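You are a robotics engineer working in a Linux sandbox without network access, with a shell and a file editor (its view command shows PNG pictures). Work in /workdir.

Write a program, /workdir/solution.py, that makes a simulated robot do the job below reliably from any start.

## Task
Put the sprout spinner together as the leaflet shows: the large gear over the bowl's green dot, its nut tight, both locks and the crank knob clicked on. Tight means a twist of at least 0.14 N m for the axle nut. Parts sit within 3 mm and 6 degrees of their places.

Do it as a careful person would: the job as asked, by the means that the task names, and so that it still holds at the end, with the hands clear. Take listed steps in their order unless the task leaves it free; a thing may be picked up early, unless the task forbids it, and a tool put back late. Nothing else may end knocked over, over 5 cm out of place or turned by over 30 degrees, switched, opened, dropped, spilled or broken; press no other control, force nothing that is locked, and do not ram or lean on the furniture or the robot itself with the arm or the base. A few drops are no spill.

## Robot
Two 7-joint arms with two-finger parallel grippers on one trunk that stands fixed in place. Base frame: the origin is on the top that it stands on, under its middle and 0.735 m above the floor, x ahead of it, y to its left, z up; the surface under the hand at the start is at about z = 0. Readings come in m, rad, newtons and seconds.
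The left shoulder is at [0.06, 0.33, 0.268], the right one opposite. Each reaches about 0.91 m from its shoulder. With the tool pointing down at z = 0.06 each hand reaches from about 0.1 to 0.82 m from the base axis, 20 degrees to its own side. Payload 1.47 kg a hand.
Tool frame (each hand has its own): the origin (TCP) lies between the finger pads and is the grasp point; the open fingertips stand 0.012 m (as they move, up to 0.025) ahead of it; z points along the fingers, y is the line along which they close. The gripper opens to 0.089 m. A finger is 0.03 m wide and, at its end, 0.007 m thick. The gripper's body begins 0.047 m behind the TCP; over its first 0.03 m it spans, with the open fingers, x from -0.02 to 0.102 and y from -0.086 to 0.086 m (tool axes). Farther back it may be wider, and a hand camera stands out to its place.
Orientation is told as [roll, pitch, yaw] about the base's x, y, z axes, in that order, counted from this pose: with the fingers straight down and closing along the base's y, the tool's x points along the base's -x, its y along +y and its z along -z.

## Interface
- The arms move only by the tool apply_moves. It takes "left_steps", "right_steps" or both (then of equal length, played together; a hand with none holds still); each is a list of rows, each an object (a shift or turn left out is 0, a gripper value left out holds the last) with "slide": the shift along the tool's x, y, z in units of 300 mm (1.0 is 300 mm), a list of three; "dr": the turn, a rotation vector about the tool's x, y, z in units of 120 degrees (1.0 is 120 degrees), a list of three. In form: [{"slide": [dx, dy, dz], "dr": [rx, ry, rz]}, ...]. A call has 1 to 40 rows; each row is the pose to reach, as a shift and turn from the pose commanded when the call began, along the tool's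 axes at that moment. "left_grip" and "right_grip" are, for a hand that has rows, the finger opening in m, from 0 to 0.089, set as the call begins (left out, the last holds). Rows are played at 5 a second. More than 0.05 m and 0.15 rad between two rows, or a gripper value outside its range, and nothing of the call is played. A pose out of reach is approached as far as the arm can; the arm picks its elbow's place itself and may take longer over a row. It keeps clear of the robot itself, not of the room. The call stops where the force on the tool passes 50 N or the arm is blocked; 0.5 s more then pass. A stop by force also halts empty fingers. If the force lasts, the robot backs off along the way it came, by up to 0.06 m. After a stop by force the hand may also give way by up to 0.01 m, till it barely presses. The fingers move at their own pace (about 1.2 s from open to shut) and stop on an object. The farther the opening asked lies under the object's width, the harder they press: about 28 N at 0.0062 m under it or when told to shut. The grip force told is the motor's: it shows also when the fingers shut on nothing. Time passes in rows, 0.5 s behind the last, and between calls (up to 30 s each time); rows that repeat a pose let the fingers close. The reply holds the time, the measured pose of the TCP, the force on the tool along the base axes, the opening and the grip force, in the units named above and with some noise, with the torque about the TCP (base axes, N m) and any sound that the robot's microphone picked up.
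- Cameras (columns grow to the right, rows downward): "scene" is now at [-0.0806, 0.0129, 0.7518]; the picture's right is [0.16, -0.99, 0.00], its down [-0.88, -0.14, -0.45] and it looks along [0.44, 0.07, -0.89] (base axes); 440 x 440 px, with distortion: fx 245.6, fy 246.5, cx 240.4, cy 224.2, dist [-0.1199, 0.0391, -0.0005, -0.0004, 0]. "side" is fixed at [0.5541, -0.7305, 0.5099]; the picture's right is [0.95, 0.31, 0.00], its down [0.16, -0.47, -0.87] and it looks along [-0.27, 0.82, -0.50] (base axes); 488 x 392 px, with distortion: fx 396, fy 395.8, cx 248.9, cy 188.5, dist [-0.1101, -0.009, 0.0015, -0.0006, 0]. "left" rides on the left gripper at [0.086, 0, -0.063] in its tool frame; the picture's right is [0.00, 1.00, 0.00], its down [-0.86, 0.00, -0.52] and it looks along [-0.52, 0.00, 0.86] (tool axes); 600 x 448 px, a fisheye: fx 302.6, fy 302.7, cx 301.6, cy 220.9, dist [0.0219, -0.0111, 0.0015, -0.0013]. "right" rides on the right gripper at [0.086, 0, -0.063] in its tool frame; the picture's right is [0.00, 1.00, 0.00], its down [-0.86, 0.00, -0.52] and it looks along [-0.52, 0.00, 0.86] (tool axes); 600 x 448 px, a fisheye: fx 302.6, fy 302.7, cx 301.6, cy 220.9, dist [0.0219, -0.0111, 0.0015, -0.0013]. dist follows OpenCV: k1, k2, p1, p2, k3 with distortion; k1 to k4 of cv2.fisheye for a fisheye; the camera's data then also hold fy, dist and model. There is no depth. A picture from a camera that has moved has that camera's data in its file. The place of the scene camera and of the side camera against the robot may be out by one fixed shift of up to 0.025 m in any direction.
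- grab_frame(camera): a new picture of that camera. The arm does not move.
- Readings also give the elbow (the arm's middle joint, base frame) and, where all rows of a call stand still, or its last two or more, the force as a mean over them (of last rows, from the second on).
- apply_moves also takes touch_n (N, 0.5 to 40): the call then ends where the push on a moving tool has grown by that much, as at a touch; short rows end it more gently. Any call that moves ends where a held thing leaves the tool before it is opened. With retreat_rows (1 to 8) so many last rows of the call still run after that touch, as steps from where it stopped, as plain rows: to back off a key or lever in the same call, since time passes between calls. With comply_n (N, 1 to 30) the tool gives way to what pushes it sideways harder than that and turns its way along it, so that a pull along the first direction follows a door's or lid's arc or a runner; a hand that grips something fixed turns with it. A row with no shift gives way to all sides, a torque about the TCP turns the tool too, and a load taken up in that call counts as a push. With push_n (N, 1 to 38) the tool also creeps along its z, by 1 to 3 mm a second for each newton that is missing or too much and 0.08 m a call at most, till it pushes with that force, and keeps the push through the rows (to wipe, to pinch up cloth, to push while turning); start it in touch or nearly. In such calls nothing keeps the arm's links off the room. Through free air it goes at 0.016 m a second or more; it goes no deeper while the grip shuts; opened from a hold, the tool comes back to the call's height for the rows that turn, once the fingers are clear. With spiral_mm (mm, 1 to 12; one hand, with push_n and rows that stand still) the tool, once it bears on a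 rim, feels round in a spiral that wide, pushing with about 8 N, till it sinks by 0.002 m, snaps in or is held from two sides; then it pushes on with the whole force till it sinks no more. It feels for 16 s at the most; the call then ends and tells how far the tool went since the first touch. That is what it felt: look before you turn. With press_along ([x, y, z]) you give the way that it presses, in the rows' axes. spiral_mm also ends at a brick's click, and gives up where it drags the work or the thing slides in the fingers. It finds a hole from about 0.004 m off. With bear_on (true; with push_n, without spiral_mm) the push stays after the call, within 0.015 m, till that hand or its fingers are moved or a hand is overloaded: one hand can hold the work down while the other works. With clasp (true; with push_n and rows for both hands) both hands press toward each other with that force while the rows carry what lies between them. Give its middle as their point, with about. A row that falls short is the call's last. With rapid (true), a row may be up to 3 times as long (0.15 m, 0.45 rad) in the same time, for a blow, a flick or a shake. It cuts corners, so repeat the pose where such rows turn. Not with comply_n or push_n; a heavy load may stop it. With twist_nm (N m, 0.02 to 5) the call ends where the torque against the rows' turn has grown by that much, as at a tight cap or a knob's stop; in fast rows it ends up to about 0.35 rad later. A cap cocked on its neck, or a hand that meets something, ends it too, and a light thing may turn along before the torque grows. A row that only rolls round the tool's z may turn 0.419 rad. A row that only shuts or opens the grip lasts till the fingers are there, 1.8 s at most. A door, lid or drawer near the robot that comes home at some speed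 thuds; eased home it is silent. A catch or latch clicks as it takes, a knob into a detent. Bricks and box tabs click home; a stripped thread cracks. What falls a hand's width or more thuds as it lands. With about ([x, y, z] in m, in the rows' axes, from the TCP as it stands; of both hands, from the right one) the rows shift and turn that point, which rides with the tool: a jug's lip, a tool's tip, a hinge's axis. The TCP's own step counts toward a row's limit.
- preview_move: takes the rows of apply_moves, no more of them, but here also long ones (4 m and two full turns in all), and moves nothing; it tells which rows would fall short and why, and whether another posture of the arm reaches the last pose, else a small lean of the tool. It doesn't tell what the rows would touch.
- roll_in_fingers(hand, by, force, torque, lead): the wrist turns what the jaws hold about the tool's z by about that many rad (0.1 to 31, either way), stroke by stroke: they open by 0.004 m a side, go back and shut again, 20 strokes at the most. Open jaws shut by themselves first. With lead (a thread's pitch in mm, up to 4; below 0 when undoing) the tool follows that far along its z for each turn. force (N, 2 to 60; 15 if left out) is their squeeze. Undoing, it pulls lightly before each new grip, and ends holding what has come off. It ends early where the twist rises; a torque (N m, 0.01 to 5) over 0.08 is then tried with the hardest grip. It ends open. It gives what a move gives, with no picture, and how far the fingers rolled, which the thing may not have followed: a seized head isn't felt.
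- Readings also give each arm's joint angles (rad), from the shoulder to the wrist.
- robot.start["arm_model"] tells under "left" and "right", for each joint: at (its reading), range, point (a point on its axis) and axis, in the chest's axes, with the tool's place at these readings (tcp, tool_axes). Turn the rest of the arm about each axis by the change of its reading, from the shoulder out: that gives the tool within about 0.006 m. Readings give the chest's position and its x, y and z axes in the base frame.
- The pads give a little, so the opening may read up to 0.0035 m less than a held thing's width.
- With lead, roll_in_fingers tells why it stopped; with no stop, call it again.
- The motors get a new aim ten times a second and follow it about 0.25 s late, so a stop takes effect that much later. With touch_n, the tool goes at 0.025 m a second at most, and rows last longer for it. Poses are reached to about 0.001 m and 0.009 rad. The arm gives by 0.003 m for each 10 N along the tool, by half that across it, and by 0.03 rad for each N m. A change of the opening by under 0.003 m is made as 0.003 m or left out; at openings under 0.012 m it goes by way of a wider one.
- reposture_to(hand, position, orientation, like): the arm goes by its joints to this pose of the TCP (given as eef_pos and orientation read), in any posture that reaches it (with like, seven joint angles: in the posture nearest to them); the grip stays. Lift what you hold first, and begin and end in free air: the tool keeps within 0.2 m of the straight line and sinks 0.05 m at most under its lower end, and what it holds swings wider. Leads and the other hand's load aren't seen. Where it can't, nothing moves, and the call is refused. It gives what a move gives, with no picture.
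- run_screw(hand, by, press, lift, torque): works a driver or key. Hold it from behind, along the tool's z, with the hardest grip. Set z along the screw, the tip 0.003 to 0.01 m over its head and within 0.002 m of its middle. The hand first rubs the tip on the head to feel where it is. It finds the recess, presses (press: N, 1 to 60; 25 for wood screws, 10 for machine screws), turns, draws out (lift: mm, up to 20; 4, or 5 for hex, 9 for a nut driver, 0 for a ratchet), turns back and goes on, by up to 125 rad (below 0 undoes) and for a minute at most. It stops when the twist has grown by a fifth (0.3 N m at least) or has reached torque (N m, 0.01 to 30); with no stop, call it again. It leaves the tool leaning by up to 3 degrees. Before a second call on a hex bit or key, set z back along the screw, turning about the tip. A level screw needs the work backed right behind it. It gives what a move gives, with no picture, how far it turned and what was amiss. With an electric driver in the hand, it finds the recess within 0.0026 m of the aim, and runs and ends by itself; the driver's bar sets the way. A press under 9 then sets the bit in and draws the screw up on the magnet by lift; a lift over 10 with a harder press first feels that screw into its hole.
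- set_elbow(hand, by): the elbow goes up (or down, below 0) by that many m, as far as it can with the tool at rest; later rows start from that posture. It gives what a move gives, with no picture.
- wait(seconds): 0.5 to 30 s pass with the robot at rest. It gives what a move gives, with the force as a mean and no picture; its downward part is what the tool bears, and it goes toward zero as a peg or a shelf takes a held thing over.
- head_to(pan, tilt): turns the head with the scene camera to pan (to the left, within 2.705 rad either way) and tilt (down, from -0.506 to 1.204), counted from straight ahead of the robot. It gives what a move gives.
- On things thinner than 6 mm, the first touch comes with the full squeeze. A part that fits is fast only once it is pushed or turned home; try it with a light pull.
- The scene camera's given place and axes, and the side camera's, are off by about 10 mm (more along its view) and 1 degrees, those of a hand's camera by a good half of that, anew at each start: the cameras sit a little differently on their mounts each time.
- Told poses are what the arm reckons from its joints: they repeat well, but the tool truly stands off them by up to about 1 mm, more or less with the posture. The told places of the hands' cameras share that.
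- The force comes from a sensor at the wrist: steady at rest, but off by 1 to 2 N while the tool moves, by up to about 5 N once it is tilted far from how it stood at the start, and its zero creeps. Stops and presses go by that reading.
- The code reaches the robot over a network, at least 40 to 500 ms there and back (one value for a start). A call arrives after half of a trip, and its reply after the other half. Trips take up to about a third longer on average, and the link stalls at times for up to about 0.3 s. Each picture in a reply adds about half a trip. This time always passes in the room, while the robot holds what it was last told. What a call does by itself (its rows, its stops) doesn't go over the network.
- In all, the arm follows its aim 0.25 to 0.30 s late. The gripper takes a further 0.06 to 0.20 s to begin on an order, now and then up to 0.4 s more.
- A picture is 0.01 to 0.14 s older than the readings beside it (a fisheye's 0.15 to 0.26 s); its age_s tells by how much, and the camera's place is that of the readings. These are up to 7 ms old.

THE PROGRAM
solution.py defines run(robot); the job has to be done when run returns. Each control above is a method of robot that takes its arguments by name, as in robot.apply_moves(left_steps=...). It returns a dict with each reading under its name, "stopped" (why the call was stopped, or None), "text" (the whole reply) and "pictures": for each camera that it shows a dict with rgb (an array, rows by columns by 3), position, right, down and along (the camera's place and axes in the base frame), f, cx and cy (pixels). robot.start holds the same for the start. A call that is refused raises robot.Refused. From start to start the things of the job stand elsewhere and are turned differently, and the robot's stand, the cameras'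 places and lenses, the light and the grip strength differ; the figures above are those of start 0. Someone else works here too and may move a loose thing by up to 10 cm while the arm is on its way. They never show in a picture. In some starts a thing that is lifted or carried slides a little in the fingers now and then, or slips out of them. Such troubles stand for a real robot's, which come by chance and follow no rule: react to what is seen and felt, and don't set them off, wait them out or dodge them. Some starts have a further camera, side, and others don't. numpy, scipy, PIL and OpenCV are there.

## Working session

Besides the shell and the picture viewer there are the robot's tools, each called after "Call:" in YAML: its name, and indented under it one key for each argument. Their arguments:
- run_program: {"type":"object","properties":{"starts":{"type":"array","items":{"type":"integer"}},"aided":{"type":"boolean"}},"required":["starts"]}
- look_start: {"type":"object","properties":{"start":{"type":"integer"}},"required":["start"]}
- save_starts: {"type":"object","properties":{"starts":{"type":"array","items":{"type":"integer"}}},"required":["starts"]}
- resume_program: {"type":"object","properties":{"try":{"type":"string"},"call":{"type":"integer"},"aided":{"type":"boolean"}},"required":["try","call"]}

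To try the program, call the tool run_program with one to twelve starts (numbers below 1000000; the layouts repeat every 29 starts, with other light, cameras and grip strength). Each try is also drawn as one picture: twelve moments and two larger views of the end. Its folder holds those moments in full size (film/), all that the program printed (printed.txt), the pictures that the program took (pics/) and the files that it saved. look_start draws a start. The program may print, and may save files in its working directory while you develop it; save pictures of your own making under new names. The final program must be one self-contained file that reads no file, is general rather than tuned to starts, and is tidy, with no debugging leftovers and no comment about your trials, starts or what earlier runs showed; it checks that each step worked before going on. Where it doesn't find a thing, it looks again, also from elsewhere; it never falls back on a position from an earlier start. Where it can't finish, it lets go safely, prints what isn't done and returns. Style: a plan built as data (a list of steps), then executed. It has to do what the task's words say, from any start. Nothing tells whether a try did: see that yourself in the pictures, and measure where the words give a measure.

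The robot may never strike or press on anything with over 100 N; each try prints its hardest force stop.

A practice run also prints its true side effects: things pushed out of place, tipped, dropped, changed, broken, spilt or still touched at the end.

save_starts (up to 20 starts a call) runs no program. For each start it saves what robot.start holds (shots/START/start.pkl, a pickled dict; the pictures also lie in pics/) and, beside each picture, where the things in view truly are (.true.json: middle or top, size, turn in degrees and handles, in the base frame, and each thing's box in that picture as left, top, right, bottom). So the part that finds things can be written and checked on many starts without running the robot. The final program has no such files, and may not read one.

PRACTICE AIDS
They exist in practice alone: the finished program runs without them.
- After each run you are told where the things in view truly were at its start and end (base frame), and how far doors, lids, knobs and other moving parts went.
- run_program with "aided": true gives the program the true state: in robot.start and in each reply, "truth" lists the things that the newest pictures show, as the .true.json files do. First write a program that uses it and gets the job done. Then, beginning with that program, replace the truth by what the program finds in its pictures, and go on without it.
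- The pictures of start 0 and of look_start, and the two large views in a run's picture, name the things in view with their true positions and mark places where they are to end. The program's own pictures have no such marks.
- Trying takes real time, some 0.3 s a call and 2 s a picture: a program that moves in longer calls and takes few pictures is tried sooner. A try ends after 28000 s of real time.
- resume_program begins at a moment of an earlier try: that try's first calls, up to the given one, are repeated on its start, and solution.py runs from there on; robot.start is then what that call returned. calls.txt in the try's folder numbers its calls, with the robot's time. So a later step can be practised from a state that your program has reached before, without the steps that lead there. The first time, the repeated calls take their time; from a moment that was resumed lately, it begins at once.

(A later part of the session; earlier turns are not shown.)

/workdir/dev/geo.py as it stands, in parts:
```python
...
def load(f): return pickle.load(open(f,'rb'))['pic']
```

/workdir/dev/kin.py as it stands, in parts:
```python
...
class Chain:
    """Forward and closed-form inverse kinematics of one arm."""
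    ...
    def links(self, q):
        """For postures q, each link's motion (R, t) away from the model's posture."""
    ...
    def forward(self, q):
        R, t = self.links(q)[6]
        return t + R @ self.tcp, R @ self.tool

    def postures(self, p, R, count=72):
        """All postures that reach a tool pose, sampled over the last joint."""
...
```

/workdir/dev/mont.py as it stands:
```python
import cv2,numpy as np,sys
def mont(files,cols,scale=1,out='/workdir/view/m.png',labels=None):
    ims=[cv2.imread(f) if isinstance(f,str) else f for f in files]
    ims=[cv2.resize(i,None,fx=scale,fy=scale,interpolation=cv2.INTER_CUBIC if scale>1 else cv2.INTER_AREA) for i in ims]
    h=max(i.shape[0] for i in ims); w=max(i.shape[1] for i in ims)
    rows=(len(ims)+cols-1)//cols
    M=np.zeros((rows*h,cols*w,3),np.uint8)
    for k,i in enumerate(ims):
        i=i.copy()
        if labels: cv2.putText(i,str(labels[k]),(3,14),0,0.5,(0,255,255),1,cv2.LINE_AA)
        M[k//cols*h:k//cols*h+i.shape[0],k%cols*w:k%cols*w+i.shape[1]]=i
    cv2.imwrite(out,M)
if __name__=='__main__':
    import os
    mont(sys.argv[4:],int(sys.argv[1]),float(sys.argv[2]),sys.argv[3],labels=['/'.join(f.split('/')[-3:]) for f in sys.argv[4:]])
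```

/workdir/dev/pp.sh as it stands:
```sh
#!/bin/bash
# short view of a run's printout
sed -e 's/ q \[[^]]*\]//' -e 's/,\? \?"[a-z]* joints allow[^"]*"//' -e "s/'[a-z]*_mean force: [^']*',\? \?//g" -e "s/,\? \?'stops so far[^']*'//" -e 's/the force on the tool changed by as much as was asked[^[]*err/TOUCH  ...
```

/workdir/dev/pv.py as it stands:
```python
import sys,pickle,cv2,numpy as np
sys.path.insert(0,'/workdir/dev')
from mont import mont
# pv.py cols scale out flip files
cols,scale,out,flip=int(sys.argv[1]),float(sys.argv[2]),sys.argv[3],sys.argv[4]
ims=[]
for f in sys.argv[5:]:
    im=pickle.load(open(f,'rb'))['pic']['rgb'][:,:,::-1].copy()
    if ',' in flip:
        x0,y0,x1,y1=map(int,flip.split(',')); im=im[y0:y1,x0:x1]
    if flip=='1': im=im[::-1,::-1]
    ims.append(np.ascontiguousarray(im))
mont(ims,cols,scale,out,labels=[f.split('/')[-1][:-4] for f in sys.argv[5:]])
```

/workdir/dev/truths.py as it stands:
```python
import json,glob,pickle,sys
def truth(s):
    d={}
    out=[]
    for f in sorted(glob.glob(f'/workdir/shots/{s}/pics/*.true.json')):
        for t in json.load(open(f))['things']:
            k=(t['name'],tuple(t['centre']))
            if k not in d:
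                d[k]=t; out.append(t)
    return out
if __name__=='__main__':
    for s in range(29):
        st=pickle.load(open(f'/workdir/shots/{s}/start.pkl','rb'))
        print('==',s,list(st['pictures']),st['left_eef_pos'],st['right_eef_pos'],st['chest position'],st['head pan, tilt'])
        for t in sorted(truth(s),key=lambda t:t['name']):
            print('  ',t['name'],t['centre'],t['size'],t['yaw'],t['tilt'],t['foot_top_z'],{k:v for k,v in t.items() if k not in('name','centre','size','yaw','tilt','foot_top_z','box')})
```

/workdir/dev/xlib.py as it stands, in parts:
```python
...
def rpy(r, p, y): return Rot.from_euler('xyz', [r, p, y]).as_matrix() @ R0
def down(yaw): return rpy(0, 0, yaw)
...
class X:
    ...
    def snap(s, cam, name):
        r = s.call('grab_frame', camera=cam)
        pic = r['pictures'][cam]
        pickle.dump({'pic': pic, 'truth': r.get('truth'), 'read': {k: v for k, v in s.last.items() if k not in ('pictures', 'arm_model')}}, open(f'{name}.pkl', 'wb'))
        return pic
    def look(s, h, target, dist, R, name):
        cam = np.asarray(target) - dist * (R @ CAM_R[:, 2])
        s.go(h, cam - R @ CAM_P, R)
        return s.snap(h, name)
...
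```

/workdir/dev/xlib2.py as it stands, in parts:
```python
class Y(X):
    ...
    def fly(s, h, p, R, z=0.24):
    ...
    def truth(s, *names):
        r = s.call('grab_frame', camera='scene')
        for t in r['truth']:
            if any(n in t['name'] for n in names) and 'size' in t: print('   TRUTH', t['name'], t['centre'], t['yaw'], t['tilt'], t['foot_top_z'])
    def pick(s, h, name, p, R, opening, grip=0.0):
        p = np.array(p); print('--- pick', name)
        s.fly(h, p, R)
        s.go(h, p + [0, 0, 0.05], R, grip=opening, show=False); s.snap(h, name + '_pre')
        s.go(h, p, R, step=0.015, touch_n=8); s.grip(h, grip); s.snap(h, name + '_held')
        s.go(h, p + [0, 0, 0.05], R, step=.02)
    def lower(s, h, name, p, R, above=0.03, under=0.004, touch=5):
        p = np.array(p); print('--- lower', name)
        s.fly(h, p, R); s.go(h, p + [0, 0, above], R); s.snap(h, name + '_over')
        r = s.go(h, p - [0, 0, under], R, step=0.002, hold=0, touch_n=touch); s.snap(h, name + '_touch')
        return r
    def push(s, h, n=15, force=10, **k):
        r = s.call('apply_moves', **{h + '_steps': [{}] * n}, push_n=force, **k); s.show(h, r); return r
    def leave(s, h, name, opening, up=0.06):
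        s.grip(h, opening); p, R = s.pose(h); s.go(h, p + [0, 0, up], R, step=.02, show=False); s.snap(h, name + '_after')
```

View /workdir/view/m.png

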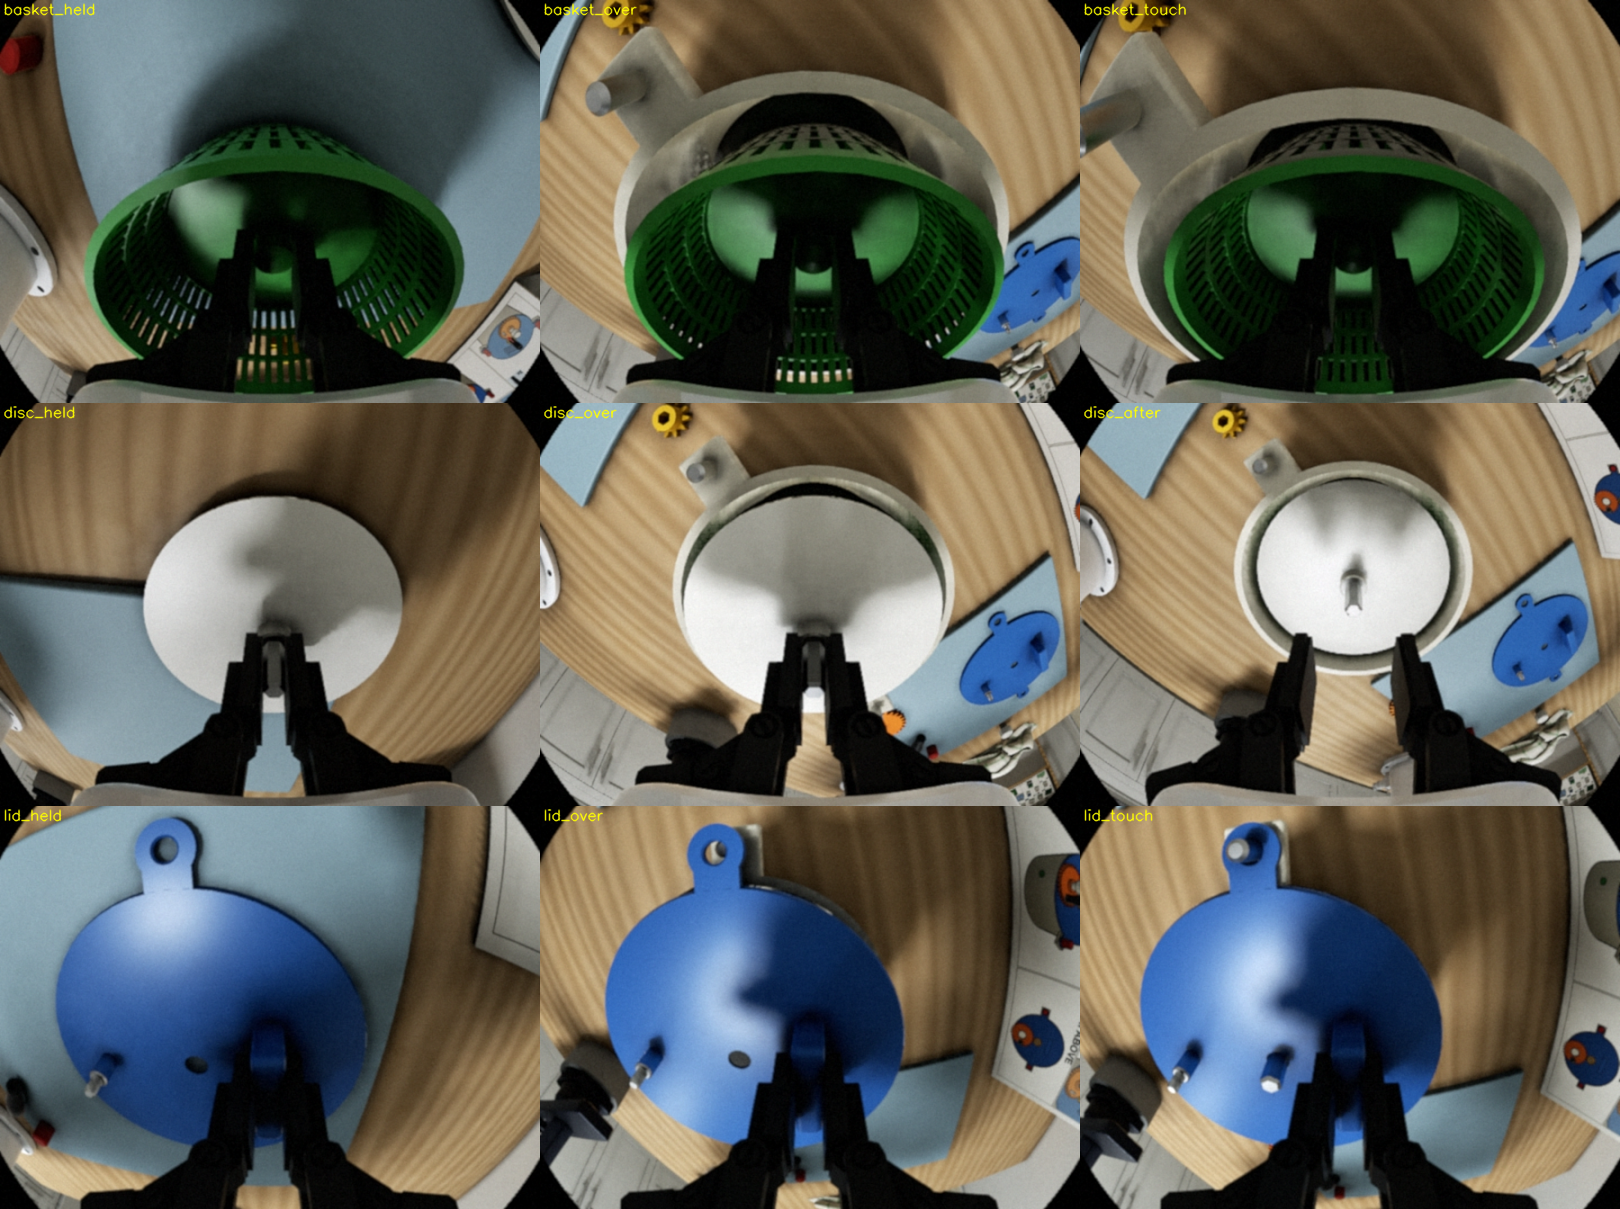

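View /workdir/view/m2.png

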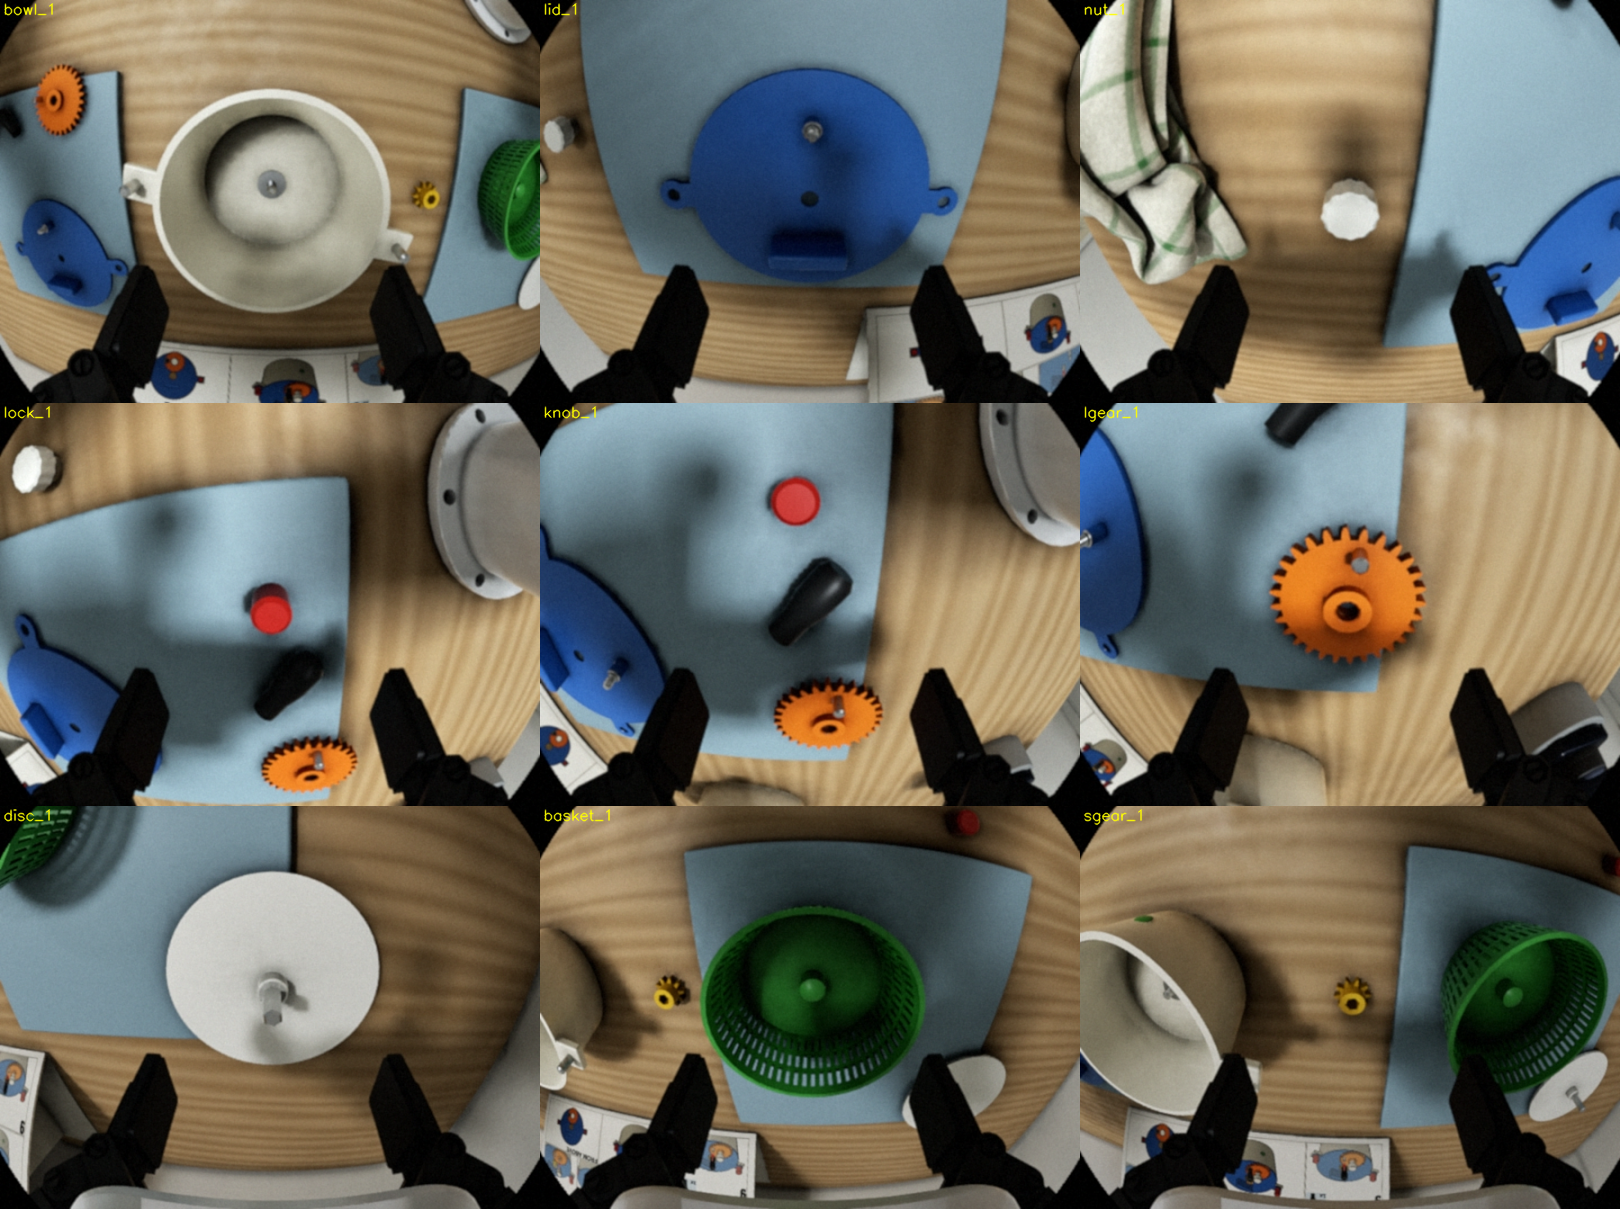

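```bash
cd /workdir; python3 dev/truths.py | sed -n 1,16p; cat runs/008_start0/calls.txt | tail -12; bash dev/pp.sh runs/008_start0/printed.txt | tail -22
```

```text
== 0 ['scene', 'right', 'left', 'side'] [0.4067, 0.4652, 0.2788] [0.391, 0.0225, 0.3628] [-0.0001, 0.0, 0.268] [0.162, 1.108]
   axle nut [0.326, -0.377, 0.013] [0.025, 0.025, 0.026] -43.0 0 [0.0, 0.026] {}
   black crank knob [0.208, -0.236, 0.02] [0.019, 0.019, 0.044] -7.0 90 [0.01, 0.029] {}
   drive disc [0.438, 0.525, 0.033] [0.134, 0.134, 0.046] -84.0 0 [0.01, 0.056] {}
   large gear [0.198, -0.144, 0.021] [0.074, 0.074, 0.021] -102.0 0 [0.01, 0.031] {}
   lid lock [0.165, 0.459, 0.01] [0.018, 0.018, 0.02] -115.0 0 [0.0, 0.02] {}
   lid lock [0.212, -0.284, 0.02] [0.018, 0.018, 0.02] 116.0 0 [0.01, 0.03] {}
   small gear [0.304, 0.23, 0.01] [0.029, 0.028, 0.019] 129.0 0 [0.0, 0.019] {}
   spinner basket [0.29, 0.355, 0.04] [0.134, 0.134, 0.06] 76.0 0 [0.01, 0.07] {}
   spinner bowl [0.293, 0.073, 0.052] [0.206, 0.158, 0.103] -105.0 0 [0.0, 0.103] {}
   spinner lid [0.385, -0.193, 0.024] [0.206, 0.158, 0.029] -92.0 0 [0.01, 0.039] {}
   spinner parts board [0.34, 0.4, 0.005] [0.27, 0.3, 0.01] -90.0 0 [0.0, 0.01] {}
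   spinner parts board [0.325, -0.211, 0.005] [0.27, 0.3, 0.01] -92.0 0 [0.0, 0.01] {}
   sprout spinner leaflet [0.615, 0.069, 0.133] [0.42, 0.193, 0.265] -91.0 0 [0.0, 0.265] {}
== 1 ['scene', 'right', 'left', 'side'] [0.367, 0.1368, 0.3528] [0.423, -0.1885, 0.2729] [0.0, -0.0, 0.268] [-0.173, 1.018]
   axle nut [0.22, -0.383, 0.023] [0.025, 0.025, 0.026] 100.0 0 [0.01, 0.036] {}
45 66.6 s grab_frame
46 69.6 s apply_moves
47 71.2 s apply_moves
48 71.4 s grab_frame
49 73.0 s apply_moves
50 74.7 s apply_moves
51 76.9 s reposture_to
52 78.4 s apply_moves
53 78.5 s grab_frame
54 82.7 s apply_moves
55 82.8 s grab_frame
56 83.0 s grab_frame
   TRUTH drive disc [0.294, 0.073, 0.087] -135.0 0 [0.064, 0.11]
t=54.6 left pos [0.2932, 0.0727, 0.1137] ori [0.0, 0.002, -2.363] F [-0.8, 0.9, 5.3] M [0.04, 0.04, 0.0] gap 0.0104 gf 27.5 stop=None 
t=56.5 left pos [0.293, 0.0728, 0.1137] ori [0.002, 0.002, -2.361] F [-0.1, 0.0, 0.1] M [-0.01, -0.03, 0.0] gap 0.0352 gf 0.1 stop=None 
   TRUTH spinner bowl [0.293, 0.073, 0.052] -105.0 0 [0.0, 0.103]
   TRUTH spinner basket [0.293, 0.073, 0.04] 32.0 0 [0.01, 0.07]
   TRUTH drive disc [0.293, 0.073, 0.087] -135.0 0 [0.064, 0.11]
t=61.7 left pos [0.3495, 0.4004, 0.3004] ori [0.0, -0.005, -1.0] F [0.0, -0.2, 0.0] M [0.01, 0.0, -0.01] gap 0.0352 gf 0.0 stop=None err [-0.5  0.4  0.4]
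--- pick lid
t=64.6 right pos [0.419, -0.1945, 0.2402] ori [-0.004, -0.002, -1.604] F [-0.2, -0.1, 0.5] M [0.01, -0.04, -0.01] gap 0.0888 gf 0.0 stop=None err [ 0.  -0.8  0.2]
t=69.6 right pos [0.4192, -0.1937, 0.0462] ori [0.002, -0.001, -1.606] F [-0.1, 0.0, 0.2] M [0.01, -0.01, -0.01] gap 0.04 gf 0.1 stop=None err [0.2 0.  0.2]
t=71.2 right pos [0.4191, -0.1938, 0.0462] ori [0.0, 0.007, -1.606] F [-1.1, 0.4, 0.2] M [-0.06, -0.15, 0.0] gap 0.012 gf 28.0 stop=None 
t=73.0 right pos [0.4185, -0.1927, 0.0957] ori [0.003, -0.002, -1.606] F [-0.1, -0.3, -0.5] M [0.06, -0.05, 0.0] gap 0.012 gf 28.1 stop=None err [-0.5  1.  -0.3]
--- lower lid
t=76.9 right pos [0.3254, 0.0652, 0.2398] ori [0.003, 0.0, -1.832] F [-0.2, -0.2, -0.7] M [0.04, -0.06, 0.0] gap 0.012 gf 27.8 stop=None err [-0.5 -0.2 -0.2]
t=78.4 right pos [0.3259, 0.0652, 0.1568] ori [-0.002, -0.002, -1.833] F [0.0, 0.2, -1.1] M [-0.02, -0.04, 0.0] gap 0.012 gf 28.1 stop=None err [ 0.  -0.2  0.4]
t=82.7 right pos [0.3265, 0.0655, 0.1289] ori [0.0, 0.009, -1.833] F [0.2, 0.7, -0.8] M [0.1, -0.15, -0.01] gap 0.012 gf 27.8 stop=stopped in row 17 (right hand): TOUCH err [ 0.6  0.1 11.5]
    TEXT [, "stopped in row 17 (right hand): the force on the tool changed by as much as was asked; the commanded pose now lies on the row's line, as far along as the tool got"]
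   TRUTH spinner bowl [0.293, 0.073, 0.052] -105.0 0 [0.0, 0.103]
   TRUTH drive disc [0.293, 0.073, 0.087] -135.0 0 [0.064, 0.11]
   TRUTH spinner lid [0.293, 0.073, 0.104] -105.0 2 [0.085, 0.122]
   TRUTH lid lock [0.165, 0.459, 0.01] -115.0 0 [0.0, 0.02]
   TRUTH lid lock [0.212, -0.284, 0.02] 116.0 0 [0.01, 0.03]Traceback (most recent call last):
  File "/workdir/dev/truths.py", line 16, in <module>
    print('  ',t['name'],t['centre'],t['size'],t['yaw'],t['tilt'],t['foot_top_z'],{k:v for k,v in t.items() if k not in('name','centre','size','yaw','tilt','foot_top_z','box')})
                                     ~^^^^^^^^
KeyError: 'size'
```

```bash
cd /workdir; cat > dev/e7.py <<'EOF'
def run(robot):
    x = Y(robot); r = math.radians
    BL = np.array([.2931, .0731, 0]); BR = np.array([.294, .0739, 0]); Z = np.array([0, 0, 1.])
    EX = np.array([math.cos(r(-105)), math.sin(r(-105)), 0])
    x.push('right', 8, 6); x.truth('lid', 'bowl'); x.snap('right', 'lid_push1')
    x.push('right', 8, 12); x.truth('lid', 'bowl'); x.snap('right', 'lid_push2')
    x.leave('right', 'lid', 0.035); x.truth('lid', 'disc', 'bowl')
    for i, yaw in enumerate((-105, -15)):
        x.fly('right', BR + Z * .24, down(r(yaw)))
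        x.look('right', BR + Z * .09, 0.17, rpy(0, 0.3, r(yaw)), f'lidon_{i}')
    x.pick('right', 'lock', [0.2125, -0.2835, 0.01 + 0.004 + 0.025], down(r(-90)), 0.035)
    x.lower('right', 'lock', BR + 0.092 * EX + Z * (0.0885 + 0.029), down(r(-15)), above=0.025, under=0.002, touch=4)
    x.truth('lock', 'bowl', 'lid')
    for f in (6, 12, 18, 25):
        x.push('right', 8, f); x.truth('lock', 'bowl', 'lid')
    x.snap('right', 'lock_pushed')
    x.leave('right', 'lock', 0.035); x.truth('lock', 'bowl', 'lid')
EOF
cat dev/xlib.py dev/kin.py dev/xlib2.py dev/e7.py > solution.py
```

```text
(no output)
```

Call:
resume_program:
  try: "008_start0"
  call: 54
  aided: true

```text
start 0: the program ran to its end; ended at 137 s after 46 calls; force stops 0; side effects: none; picture: runs/009_start0/film.png
truly, at the start (base frame, m): spinner bowl middle [0.293, 0.073, 0.052], turned -105.0 degrees; spinner basket middle [0.29, 0.355, 0.04], turned 76.0 degrees; drive disc middle [0.438, 0.525, 0.033], turned -84.0 degrees; spinner lid middle [0.385, -0.193, 0.024], turned -92.0 degrees; small gear middle [0.304, 0.23, 0.01], turned 129.0 degrees; large gear middle [0.198, -0.144, 0.021], turned -102.0 degrees; lid lock middle [0.165, 0.459, 0.01], turned -115.0 degrees; lid lock middle [0.212, -0.284, 0.02], turned 116.0 degrees; axle nut middle [0.326, -0.377, 0.013], turned -43.0 degrees; black crank knob middle [0.208, -0.236, 0.02], turned -7.0 degrees; spinner parts board middle [0.34, 0.4, 0.005], turned -90.0 degrees; sprout spinner leaflet middle [0.615, 0.069, 0.133], turned -91.0 degrees; spinner parts board middle [0.325, -0.211, 0.005], turned -92.0 degrees
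truly, at the end (base frame, m): spinner bowl middle [0.293, 0.073, 0.052], turned -105.0 degrees; spinner basket middle [0.293, 0.073, 0.04], turned 32.0 degrees; drive disc middle [0.293, 0.073, 0.087], turned -135.0 degrees; spinner lid middle [0.293, 0.074, 0.1], turned -105.0 degrees; small gear middle [0.304, 0.23, 0.01], turned 129.0 degrees; large gear middle [0.198, -0.144, 0.021], turned -102.0 degrees; lid lock middle [0.165, 0.459, 0.01], turned -115.0 degrees; lid lock middle [0.212, -0.284, 0.02], turned 116.0 degrees; axle nut middle [0.326, -0.377, 0.013], turned -43.0 degrees; black crank knob middle [0.211, -0.239, 0.02], turned -42.0 degrees; spinner parts board middle [0.325, -0.211, 0.005], turned -92.0 degrees; spinner parts board middle [0.34, 0.4, 0.005], turned -90.0 degrees; sprout spinner leaflet middle [0.615, 0.069, 0.133], turned -91.0 degrees
0 0 [0.0, 0.02]
   TRUTH lid lock [0.212, -0.284, 0.02] 116.0 0 [0.01, 0.03]
t=127.3 right pos [0.2703, -0.0145, 0.1272] ori [0.0, -0.003, -0.263] F [-3.4, -4.9, 12.0] M [-0.14, 0.11, -0.01] gap 0.0 gf 22.1 q [0.836, -0.148, 0.148, 2.519, 0.026, 0.77, -1.915] stop=None 
    TEXT ['left_mean force: [0.12, 0.01, 0.24]', 'right_mean force: [-3.32, -4.88, 11.78]', "right joints allow a turn about the tool's z of: [5.061, -1.047]"]
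   TRUTH spinner bowl [0.293, 0.073, 0.051] -105.0 0 [0.0, 0.103]
   TRUTH spinner lid [0.293, 0.074, 0.1] -105.0 0 [0.086, 0.115]
   TRUTH lid lock [0.165, 0.459, 0.01] -115.0 0 [0.0, 0.02]
   TRUTH lid lock [0.212, -0.284, 0.02] 116.0 0 [0.01, 0.03]
t=129.8 right pos [0.2704, -0.0144, 0.1271] ori [-0.001, -0.003, -0.263] F [-5.4, -8.0, 19.1] M [-0.22, 0.17, 0.0] gap 0.0 gf 22.3 q [0.834, -0.148, 0.15, 2.517, 0.026, 0.771, -1.915] stop=None 
    TEXT ['left_mean force: [0.12, 0.0, 0.22]', 'right_mean force: [-5.18, -7.65, 17.94]', "right joints allow a turn about the tool's z of: [5.061, -1.047]"]
   TRUTH spinner bowl [0.293, 0.073, 0.051] -105.0 0 [0.0, 0.103]
   TRUTH spinner lid [0.293, 0.074, 0.1] -105.0 0 [0.086, 0.114]
   TRUTH lid lock [0.165, 0.459, 0.01] -115.0 0 [0.0, 0.02]
   TRUTH lid lock [0.212, -0.284, 0.02] 116.0 0 [0.01, 0.03]
t=132.3 right pos [0.2704, -0.0144, 0.1271] ori [-0.001, -0.003, -0.263] F [-7.5, -11.3, 25.9] M [-0.27, 0.21, 0.0] gap 0.0 gf 22.2 q [0.834, -0.147, 0.15, 2.517, 0.026, 0.771, -1.915] stop=None 
    TEXT ['left_mean force: [0.1, -0.01, 0.22]', 'right_mean force: [-7.19, -10.64, 24.71]', "right joints allow a turn about the tool's z of: [5.061, -1.047]"]
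   TRUTH spinner bowl [0.293, 0.073, 0.051] -105.0 0 [0.0, 0.103]
   TRUTH spinner lid [0.293, 0.074, 0.1] -105.0 0 [0.086, 0.114]
   TRUTH lid lock [0.165, 0.459, 0.01] -115.0 0 [0.0, 0.02]
   TRUTH lid lock [0.212, -0.284, 0.02] 116.0 0 [0.01, 0.03]
t=134.8 right pos [0.2704, -0.0144, 0.1272] ori [0.0, -0.003, -0.262] F [-0.1, -0.2, -0.1] M [0.03, 0.0, -0.01] gap 0.0348 gf 0.1 q [0.834, -0.148, 0.15, 2.519, 0.028, 0.77, -1.916] stop=None 
    TEXT ['left_mean force: [0.08, 0.01, 0.2]', 'right_mean force: [-0.08, -0.23, 0.5]', "right joints allow a turn about the tool's z of: [5.061, -1.047]"]
   TRUTH spinner bowl [0.293, 0.073, 0.052] -105.0 0 [0.0, 0.103]
   TRUTH spinner lid [0.293, 0.074, 0.1] -105.0 0 [0.086, 0.115]
   TRUTH lid lock [0.165, 0.459, 0.01] -115.0 0 [0.0, 0.02]
   TRUTH lid lock [0.212, -0.284, 0.02] 116.0 0 [0.01, 0.03]
```

```bash
cd /workdir; bash dev/pp.sh runs/009_start0/printed.txt | grep -av "lid lock\|TEXT \[, \]" | head -50; d=runs/009_start0; python3 dev/pv.py 3 0.9 view/m.png 0 $d/{lid_push1,lid_after,lidon_0,lidon_1,lock_pre,lock_held}.pkl
```

```text
t=85.0 right pos [0.3264, 0.066, 0.1271] ori [-0.002, 0.016, -1.831] F [0.2, -0.8, 4.0] M [0.46, 0.0, 0.01] gap 0.012 gf 28.2 stop=None 
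   TRUTH spinner bowl [0.293, 0.073, 0.052] -105.0 0 [0.0, 0.103]
   TRUTH spinner lid [0.293, 0.074, 0.102] -105.0 1 [0.085, 0.118]
t=87.8 right pos [0.3265, 0.0661, 0.1262] ori [0.002, 0.014, -1.827] F [-2.0, -3.9, 11.1] M [0.35, -0.08, 0.07] gap 0.012 gf 27.9 stop=None 
   TRUTH spinner bowl [0.293, 0.073, 0.052] -105.0 0 [0.0, 0.103]
   TRUTH spinner lid [0.293, 0.074, 0.1] -105.0 0 [0.086, 0.115]
t=90.2 right pos [0.3265, 0.0658, 0.1262] ori [0.002, 0.014, -1.827] F [0.1, -0.2, 0.5] M [0.02, -0.05, -0.01] gap 0.0352 gf 0.1 stop=None 
   TRUTH spinner bowl [0.293, 0.073, 0.052] -105.0 0 [0.0, 0.103]
   TRUTH drive disc [0.293, 0.073, 0.087] -135.0 0 [0.064, 0.11]
   TRUTH spinner lid [0.293, 0.074, 0.1] -105.0 0 [0.086, 0.115]
t=94.9 right pos [0.2937, 0.0731, 0.2396] ori [-0.002, 0.002, -1.836] F [-0.1, 0.5, 0.1] M [-0.07, 0.0, 0.0] gap 0.0352 gf 0.0 stop=None err [-0.3 -0.8 -0.4]
t=96.4 right pos [0.2884, 0.0525, 0.1701] ori [-0.001, 0.297, -1.832] F [-0.4, -0.3, -0.1] M [0.06, -0.06, -0.01] gap 0.0352 gf 0.0 stop=None err [0.2 0.3 0.7]
t=100.1 right pos [0.2938, 0.0733, 0.2402] ori [0.002, -0.002, -0.262] F [-0.4, 0.2, 0.4] M [-0.03, -0.05, -0.01] gap 0.0352 gf 0.1 stop=None err [-0.2 -0.6  0.2]
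t=101.6 right pos [0.3154, 0.0683, 0.1691] ori [-0.004, 0.302, -0.262] F [-0.6, 0.1, 0.1] M [-0.01, -0.09, 0.0] gap 0.0352 gf 0.1 stop=None err [-0.3  0.2 -0.3]
--- pick lock
t=105.6 right pos [0.2116, -0.2839, 0.2396] ori [0.002, 0.0, -1.565] F [0.0, 0.1, 0.0] M [-0.01, 0.0, 0.0] gap 0.0352 gf 0.0 stop=None err [-0.9 -0.4 -0.4]
t=110.0 right pos [0.2149, -0.2833, 0.0654] ori [-0.004, 0.0, -1.576] F [-0.1, -0.2, 0.1] M [0.03, -0.01, 0.0] gap 0.0352 gf 0.2 stop=None err [ 2.4  0.2 26.4]
    TEXT ['right hand out of reach, approached as far as the arm can: row 3 (row 3: joint 2, 4 at its end (1 is at the shoulder); short by 0.014 m and 0.0 rad)']
t=111.5 right pos [0.2149, -0.2833, 0.0654] ori [-0.004, 0.0, -1.576] F [-0.1, 0.0, 0.2] M [0.01, -0.01, 0.0] gap 0.0 gf 20.9 stop=None 
t=113.0 right pos [0.2125, -0.2833, 0.0885] ori [-0.002, 0.0, -1.567] F [-0.2, -0.5, 0.5] M [0.08, -0.03, 0.0] gap 0.0 gf 20.5 stop=None err [ 0.   0.2 -0.5]
--- lower lock
t=117.4 right pos [0.27, -0.0154, 0.24] ori [0.0, 0.003, -0.261] F [-0.2, -0.5, 0.5] M [0.09, -0.04, 0.0] gap 0.0 gf 20.6 stop=None err [-0.2 -0.4  0. ]
t=119.0 right pos [0.2702, -0.0156, 0.1424] ori [0.0, -0.003, -0.262] F [-0.3, -0.1, 0.2] M [0.03, -0.04, 0.0] gap 0.0 gf 20.4 stop=None err [ 0.  -0.6 -0.1]
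t=121.9 right pos [0.2702, -0.0148, 0.1272] ori [0.0, -0.003, -0.262] F [-0.4, -0.6, 1.6] M [0.01, -0.01, 0.0] gap 0.0 gf 20.6 stop=stopped in row 10 (right hand): TOUCH err [ 0.   0.2 11.7]
    TEXT [, "stopped in row 10 (right hand): the force on the tool changed by as much as was asked; the commanded pose now lies on the row's line, as far along as the tool got"]
   TRUTH spinner bowl [0.293, 0.073, 0.051] -105.0 0 [0.0, 0.103]
   TRUTH spinner lid [0.293, 0.074, 0.1] -105.0 0 [0.086, 0.115]
t=124.7 right pos [0.2703, -0.0145, 0.1272] ori [0.0, -0.003, -0.262] F [-1.4, -2.1, 5.4] M [-0.06, 0.05, 0.0] gap 0.0 gf 20.8 stop=None 
   TRUTH spinner bowl [0.293, 0.073, 0.051] -105.0 0 [0.0, 0.103]
   TRUTH spinner lid [0.293, 0.074, 0.1] -105.0 0 [0.086, 0.115]
t=127.3 right pos [0.2703, -0.0145, 0.1272] ori [0.0, -0.003, -0.263] F [-3.4, -4.9, 12.0] M [-0.14, 0.11, -0.01] gap 0.0 gf 22.1 stop=None 
   TRUTH spinner bowl [0.293, 0.073, 0.051] -105.0 0 [0.0, 0.103]
   TRUTH spinner lid [0.293, 0.074, 0.1] -105.0 0 [0.086, 0.115]
t=129.8 right pos [0.2704, -0.0144, 0.1271] ori [-0.001, -0.003, -0.263] F [-5.4, -8.0, 19.1] M [-0.22, 0.17, 0.0] gap 0.0 gf 22.3 stop=None 
   TRUTH spinner bowl [0.293, 0.073, 0.051] -105.0 0 [0.0, 0.103]
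   TRUTH spinner lid [0.293, 0.074, 0.1] -105.0 0 [0.086, 0.114]
t=132.3 right pos [0.2704, -0.0144, 0.1271] ori [-0.001, -0.003, -0.263] F [-7.5, -11.3, 25.9] M [-0.27, 0.21, 0.0] gap 0.0 gf 22.2 stop=None 
   TRUTH spinner bowl [0.293, 0.073, 0.051] -105.0 0 [0.0, 0.103]
   TRUTH spinner lid [0.293, 0.074, 0.1] -105.0 0 [0.086, 0.114]
t=134.8 right pos [0.2704, -0.0144, 0.1272] ori [0.0, -0.003, -0.262] F [-0.1, -0.2, -0.1] M [0.03, 0.0, -0.01] gap 0.0348 gf 0.1 stop=None 
   TRUTH spinner bowl [0.293, 0.073, 0.052] -105.0 0 [0.0, 0.103]
   TRUTH spinner lid [0.293, 0.074, 0.1] -105.0 0 [0.086, 0.115]
```

View /workdir/view/m.png

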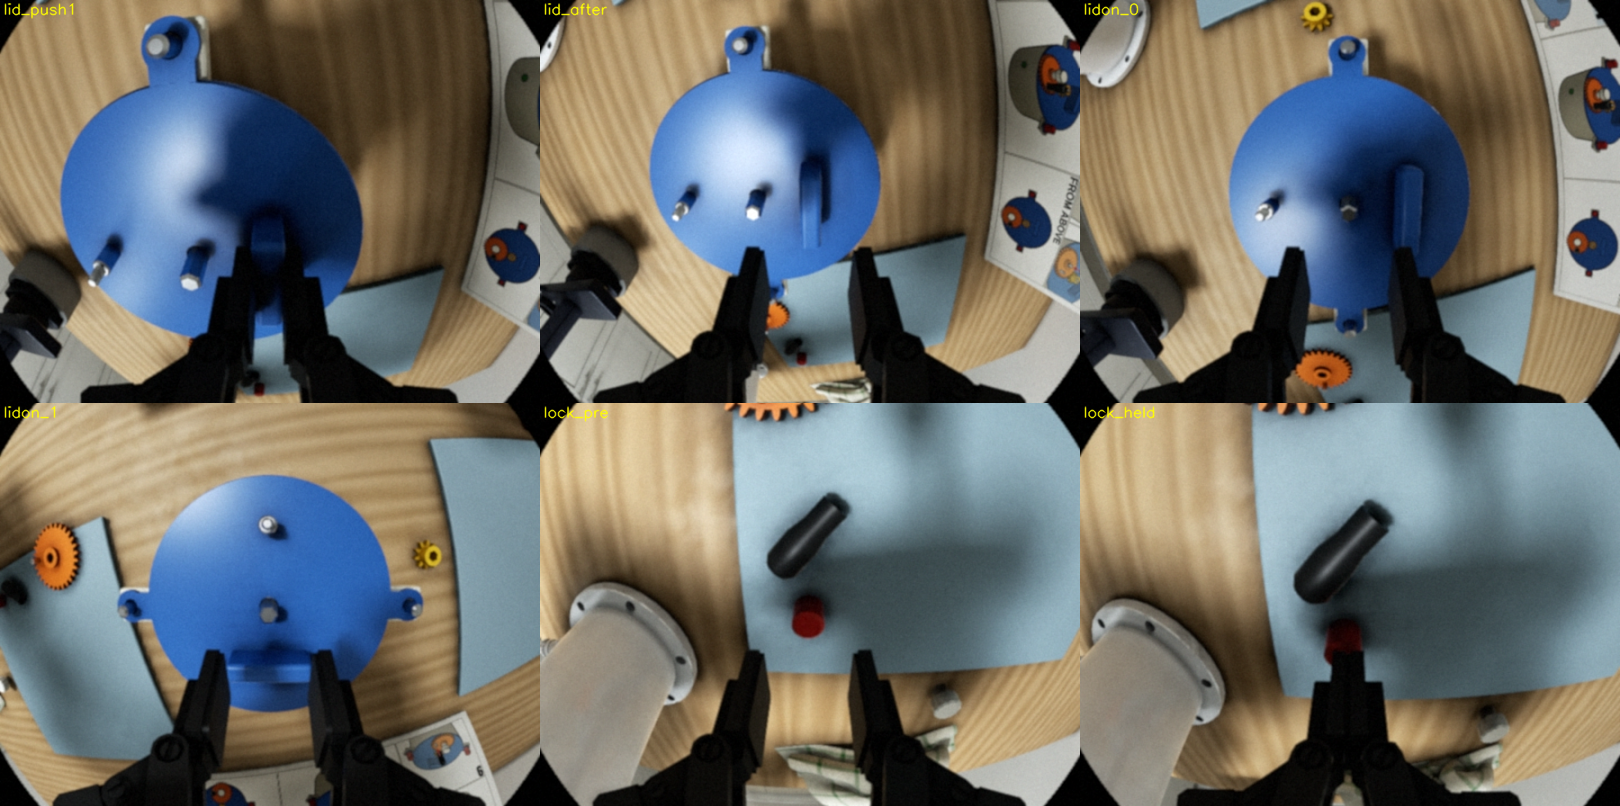

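```bash
cd /workdir; cat > dev/t3.py <<'EOF'
import sys; sys.path.insert(0,'/workdir/dev')
exec(open('/workdir/dev/xlib.py').read()); exec(open('/workdir/dev/kin.py').read())
np.set_printoptions(precision=3,suppress=True,linewidth=200)
st=pickle.load(open('/workdir/shots/0/start.pkl','rb'))
ch={h:Chain(st['arm_model'][h],[0,0,.268],np.eye(3)) for h in('left','right')}
for h in ch:
    c=ch[h]; print(h,'low',c.low,'high',c.high); L=c.links(np.zeros(7))
    print(np.array([L[j][1]+L[j][0]@c.point[j] for j in range(7)])); print(np.array([L[j][0]@c.axis[j] for j in range(7)])); print(c.forward(np.zeros(7)))
def margin(h,p,R):
    c=ch[h]; Q=c.postures(np.array(p),R)
    if not len(Q): return -1
    return np.minimum(Q-c.low,c.high-Q).min(1).max()
for h,p in(('right',[.2125,-.2835,.039]),('left',[.165,.459,.029])):
  for pitch in(-30,-20,-10,0,10,20,30):
    print(h,pitch,' '.join('%5.2f'%margin(h,p,rpy(0,np.radians(pitch),np.radians(y))) for y in range(-180,180,30)))
EOF
python3 dev/t3.py
```

```text
left low [-3.054 -2.025 -3.054 -0.052 -3.054 -1.658 -3.054] high [3.054 2.059 3.054 3.159 3.054 3.107 3.054]
[[ 0.06   0.33   0.268]
 [ 0.06   0.33   0.268]
 [ 0.06   0.33   0.561]
 [ 0.113  0.33   0.561]
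 [ 0.035  0.33   0.903]
 [ 0.035  0.33   0.903]
 [-0.041  0.33   1.   ]]
[[ 0.  0. -1.]
 [-0.  1. -0.]
 [-0. -0. -1.]
 [-0.  1. -0.]
 [-0. -0. -1.]
 [-0.  1. -0.]
 [-0. -0. -1.]]
(array([-0.041,  0.33 ,  1.15 ]), array([[-1.,  0.,  0.],
       [-0., -1.,  0.],
       [ 0.,  0.,  1.]]))
right low [-3.054 -2.025 -3.054 -0.052 -3.054 -1.658 -3.054] high [3.054 2.059 3.054 3.159 3.054 3.107 3.054]
[[ 0.06  -0.33   0.268]
 [ 0.06  -0.33   0.268]
 [ 0.06  -0.33   0.561]
 [ 0.112 -0.33   0.561]
 [ 0.035 -0.33   0.904]
 [ 0.035 -0.33   0.904]
 [-0.041 -0.33   1.001]]
[[ 0.  0.  1.]
 [ 0.  1. -0.]
 [ 0.  0.  1.]
 [ 0.  1. -0.]
 [-0. -0.  1.]
 [ 0.  1. -0.]
 [-0. -0.  1.]]
(array([-0.041, -0.33 ,  1.15 ]), array([[-1.,  0., -0.],
       [-0., -1., -0.],
       [-0., -0.,  1.]]))
right -30  0.60  0.60  0.61  0.52  0.37  0.19 -1.00 -1.00  0.16  0.35  0.49  0.61
right -20  0.55  0.55  0.52  0.43  0.32  0.19  0.07  0.06  0.17  0.31  0.42  0.50
right -10  0.44  0.44  0.41  0.36  0.30  0.24  0.19  0.19  0.23  0.30  0.36  0.40
right 0  0.32  0.31  0.31  0.32  0.31  0.31  0.31  0.31  0.32  0.32  0.32  0.32
right 10  0.19  0.19  0.23  0.29  0.36  0.41  0.43  0.44  0.42  0.37  0.30  0.24
right 20  0.07  0.06  0.17  0.30  0.42  0.51  0.55  0.56  0.51  0.44  0.32  0.19
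right 30 -1.00 -1.00  0.16  0.34  0.50  0.60  0.61  0.61  0.61  0.51  0.37  0.19
left -30  0.61  0.62  0.61  0.64  0.55  0.41  0.23  0.02 -1.00  0.15  0.34  0.50
left -20  0.52  0.57  0.58  0.54  0.47  0.36  0.23  0.10  0.07  0.17  0.31  0.42
left -10  0.42  0.45  0.46  0.43  0.40  0.33  0.26  0.21  0.20  0.24  0.30  0.37
left 0  0.34  0.34  0.34  0.33  0.33  0.34  0.34  0.34  0.34  0.33  0.33  0.33
left 10  0.27  0.22  0.20  0.24  0.30  0.37  0.42  0.46  0.46  0.44  0.39  0.33
left 20  0.23  0.10  0.07  0.17  0.31  0.43  0.52  0.57  0.58  0.55  0.47  0.36
left 30  0.23  0.02 -1.00  0.15  0.35  0.50  0.62  0.63  0.61  0.65  0.55  0.41
```

```bash
cd /workdir; sed -n 54,80p runs/009_start0/calls.txt; cat > dev/e8.py <<'EOF'
def run(robot):
    x = Y(robot); r = math.radians
    BL = np.array([.2931, .0731, 0]); BR = np.array([.294, .0739, 0]); Z = np.array([0, 0, 1.])
    EX = np.array([math.cos(r(-105)), math.sin(r(-105)), 0])
    # lock, tool tilted 20 degrees, lock middle at tool z = 0.017
    R = rpy(0, r(-20), r(-150)); c = np.array([0.2125, -0.2835, 0.0215])
    x.pick('right', 'lock', c - 0.017 * R[:, 2], R, 0.035)
    R = rpy(0, r(-20), r(-105)); c = BR + 0.092 * EX + Z * (0.0885 + 0.0115)
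    x.lower('right', 'lock', c - 0.017 * R[:, 2], R, above=0.025, under=0.002, touch=4)
    x.truth('lock', 'bowl')
    for f in (4, 8, 12, 16, 20, 25):
        x.push('right', 8, f, press_along=list(R.T @ -Z)); x.truth('lock', 'bowl')
    x.snap('right', 'lock_pushed')
    x.leave('right', 'lock', 0.035); x.truth('lock', 'bowl', 'lid')
EOF
cat dev/xlib.py dev/kin.py dev/xlib2.py dev/e8.py > solution.py
```

```text
54 82.7 s apply_moves
55 85.0 s apply_moves
56 85.1 s grab_frame
57 85.3 s grab_frame
58 87.8 s apply_moves
59 87.9 s grab_frame
60 88.1 s grab_frame
61 90.2 s apply_moves
62 92.0 s apply_moves
63 92.2 s grab_frame
64 92.4 s grab_frame
65 93.8 s apply_moves
66 94.9 s reposture_to
67 96.4 s apply_moves
68 96.6 s grab_frame
69 98.0 s apply_moves
70 100.1 s reposture_to
71 101.6 s apply_moves
72 101.8 s grab_frame
73 103.2 s apply_moves
74 105.6 s reposture_to
75 107.8 s apply_moves
76 107.9 s grab_frame
77 110.0 s apply_moves
78 111.5 s apply_moves
79 111.6 s grab_frame
80 113.0 s apply_moves
```

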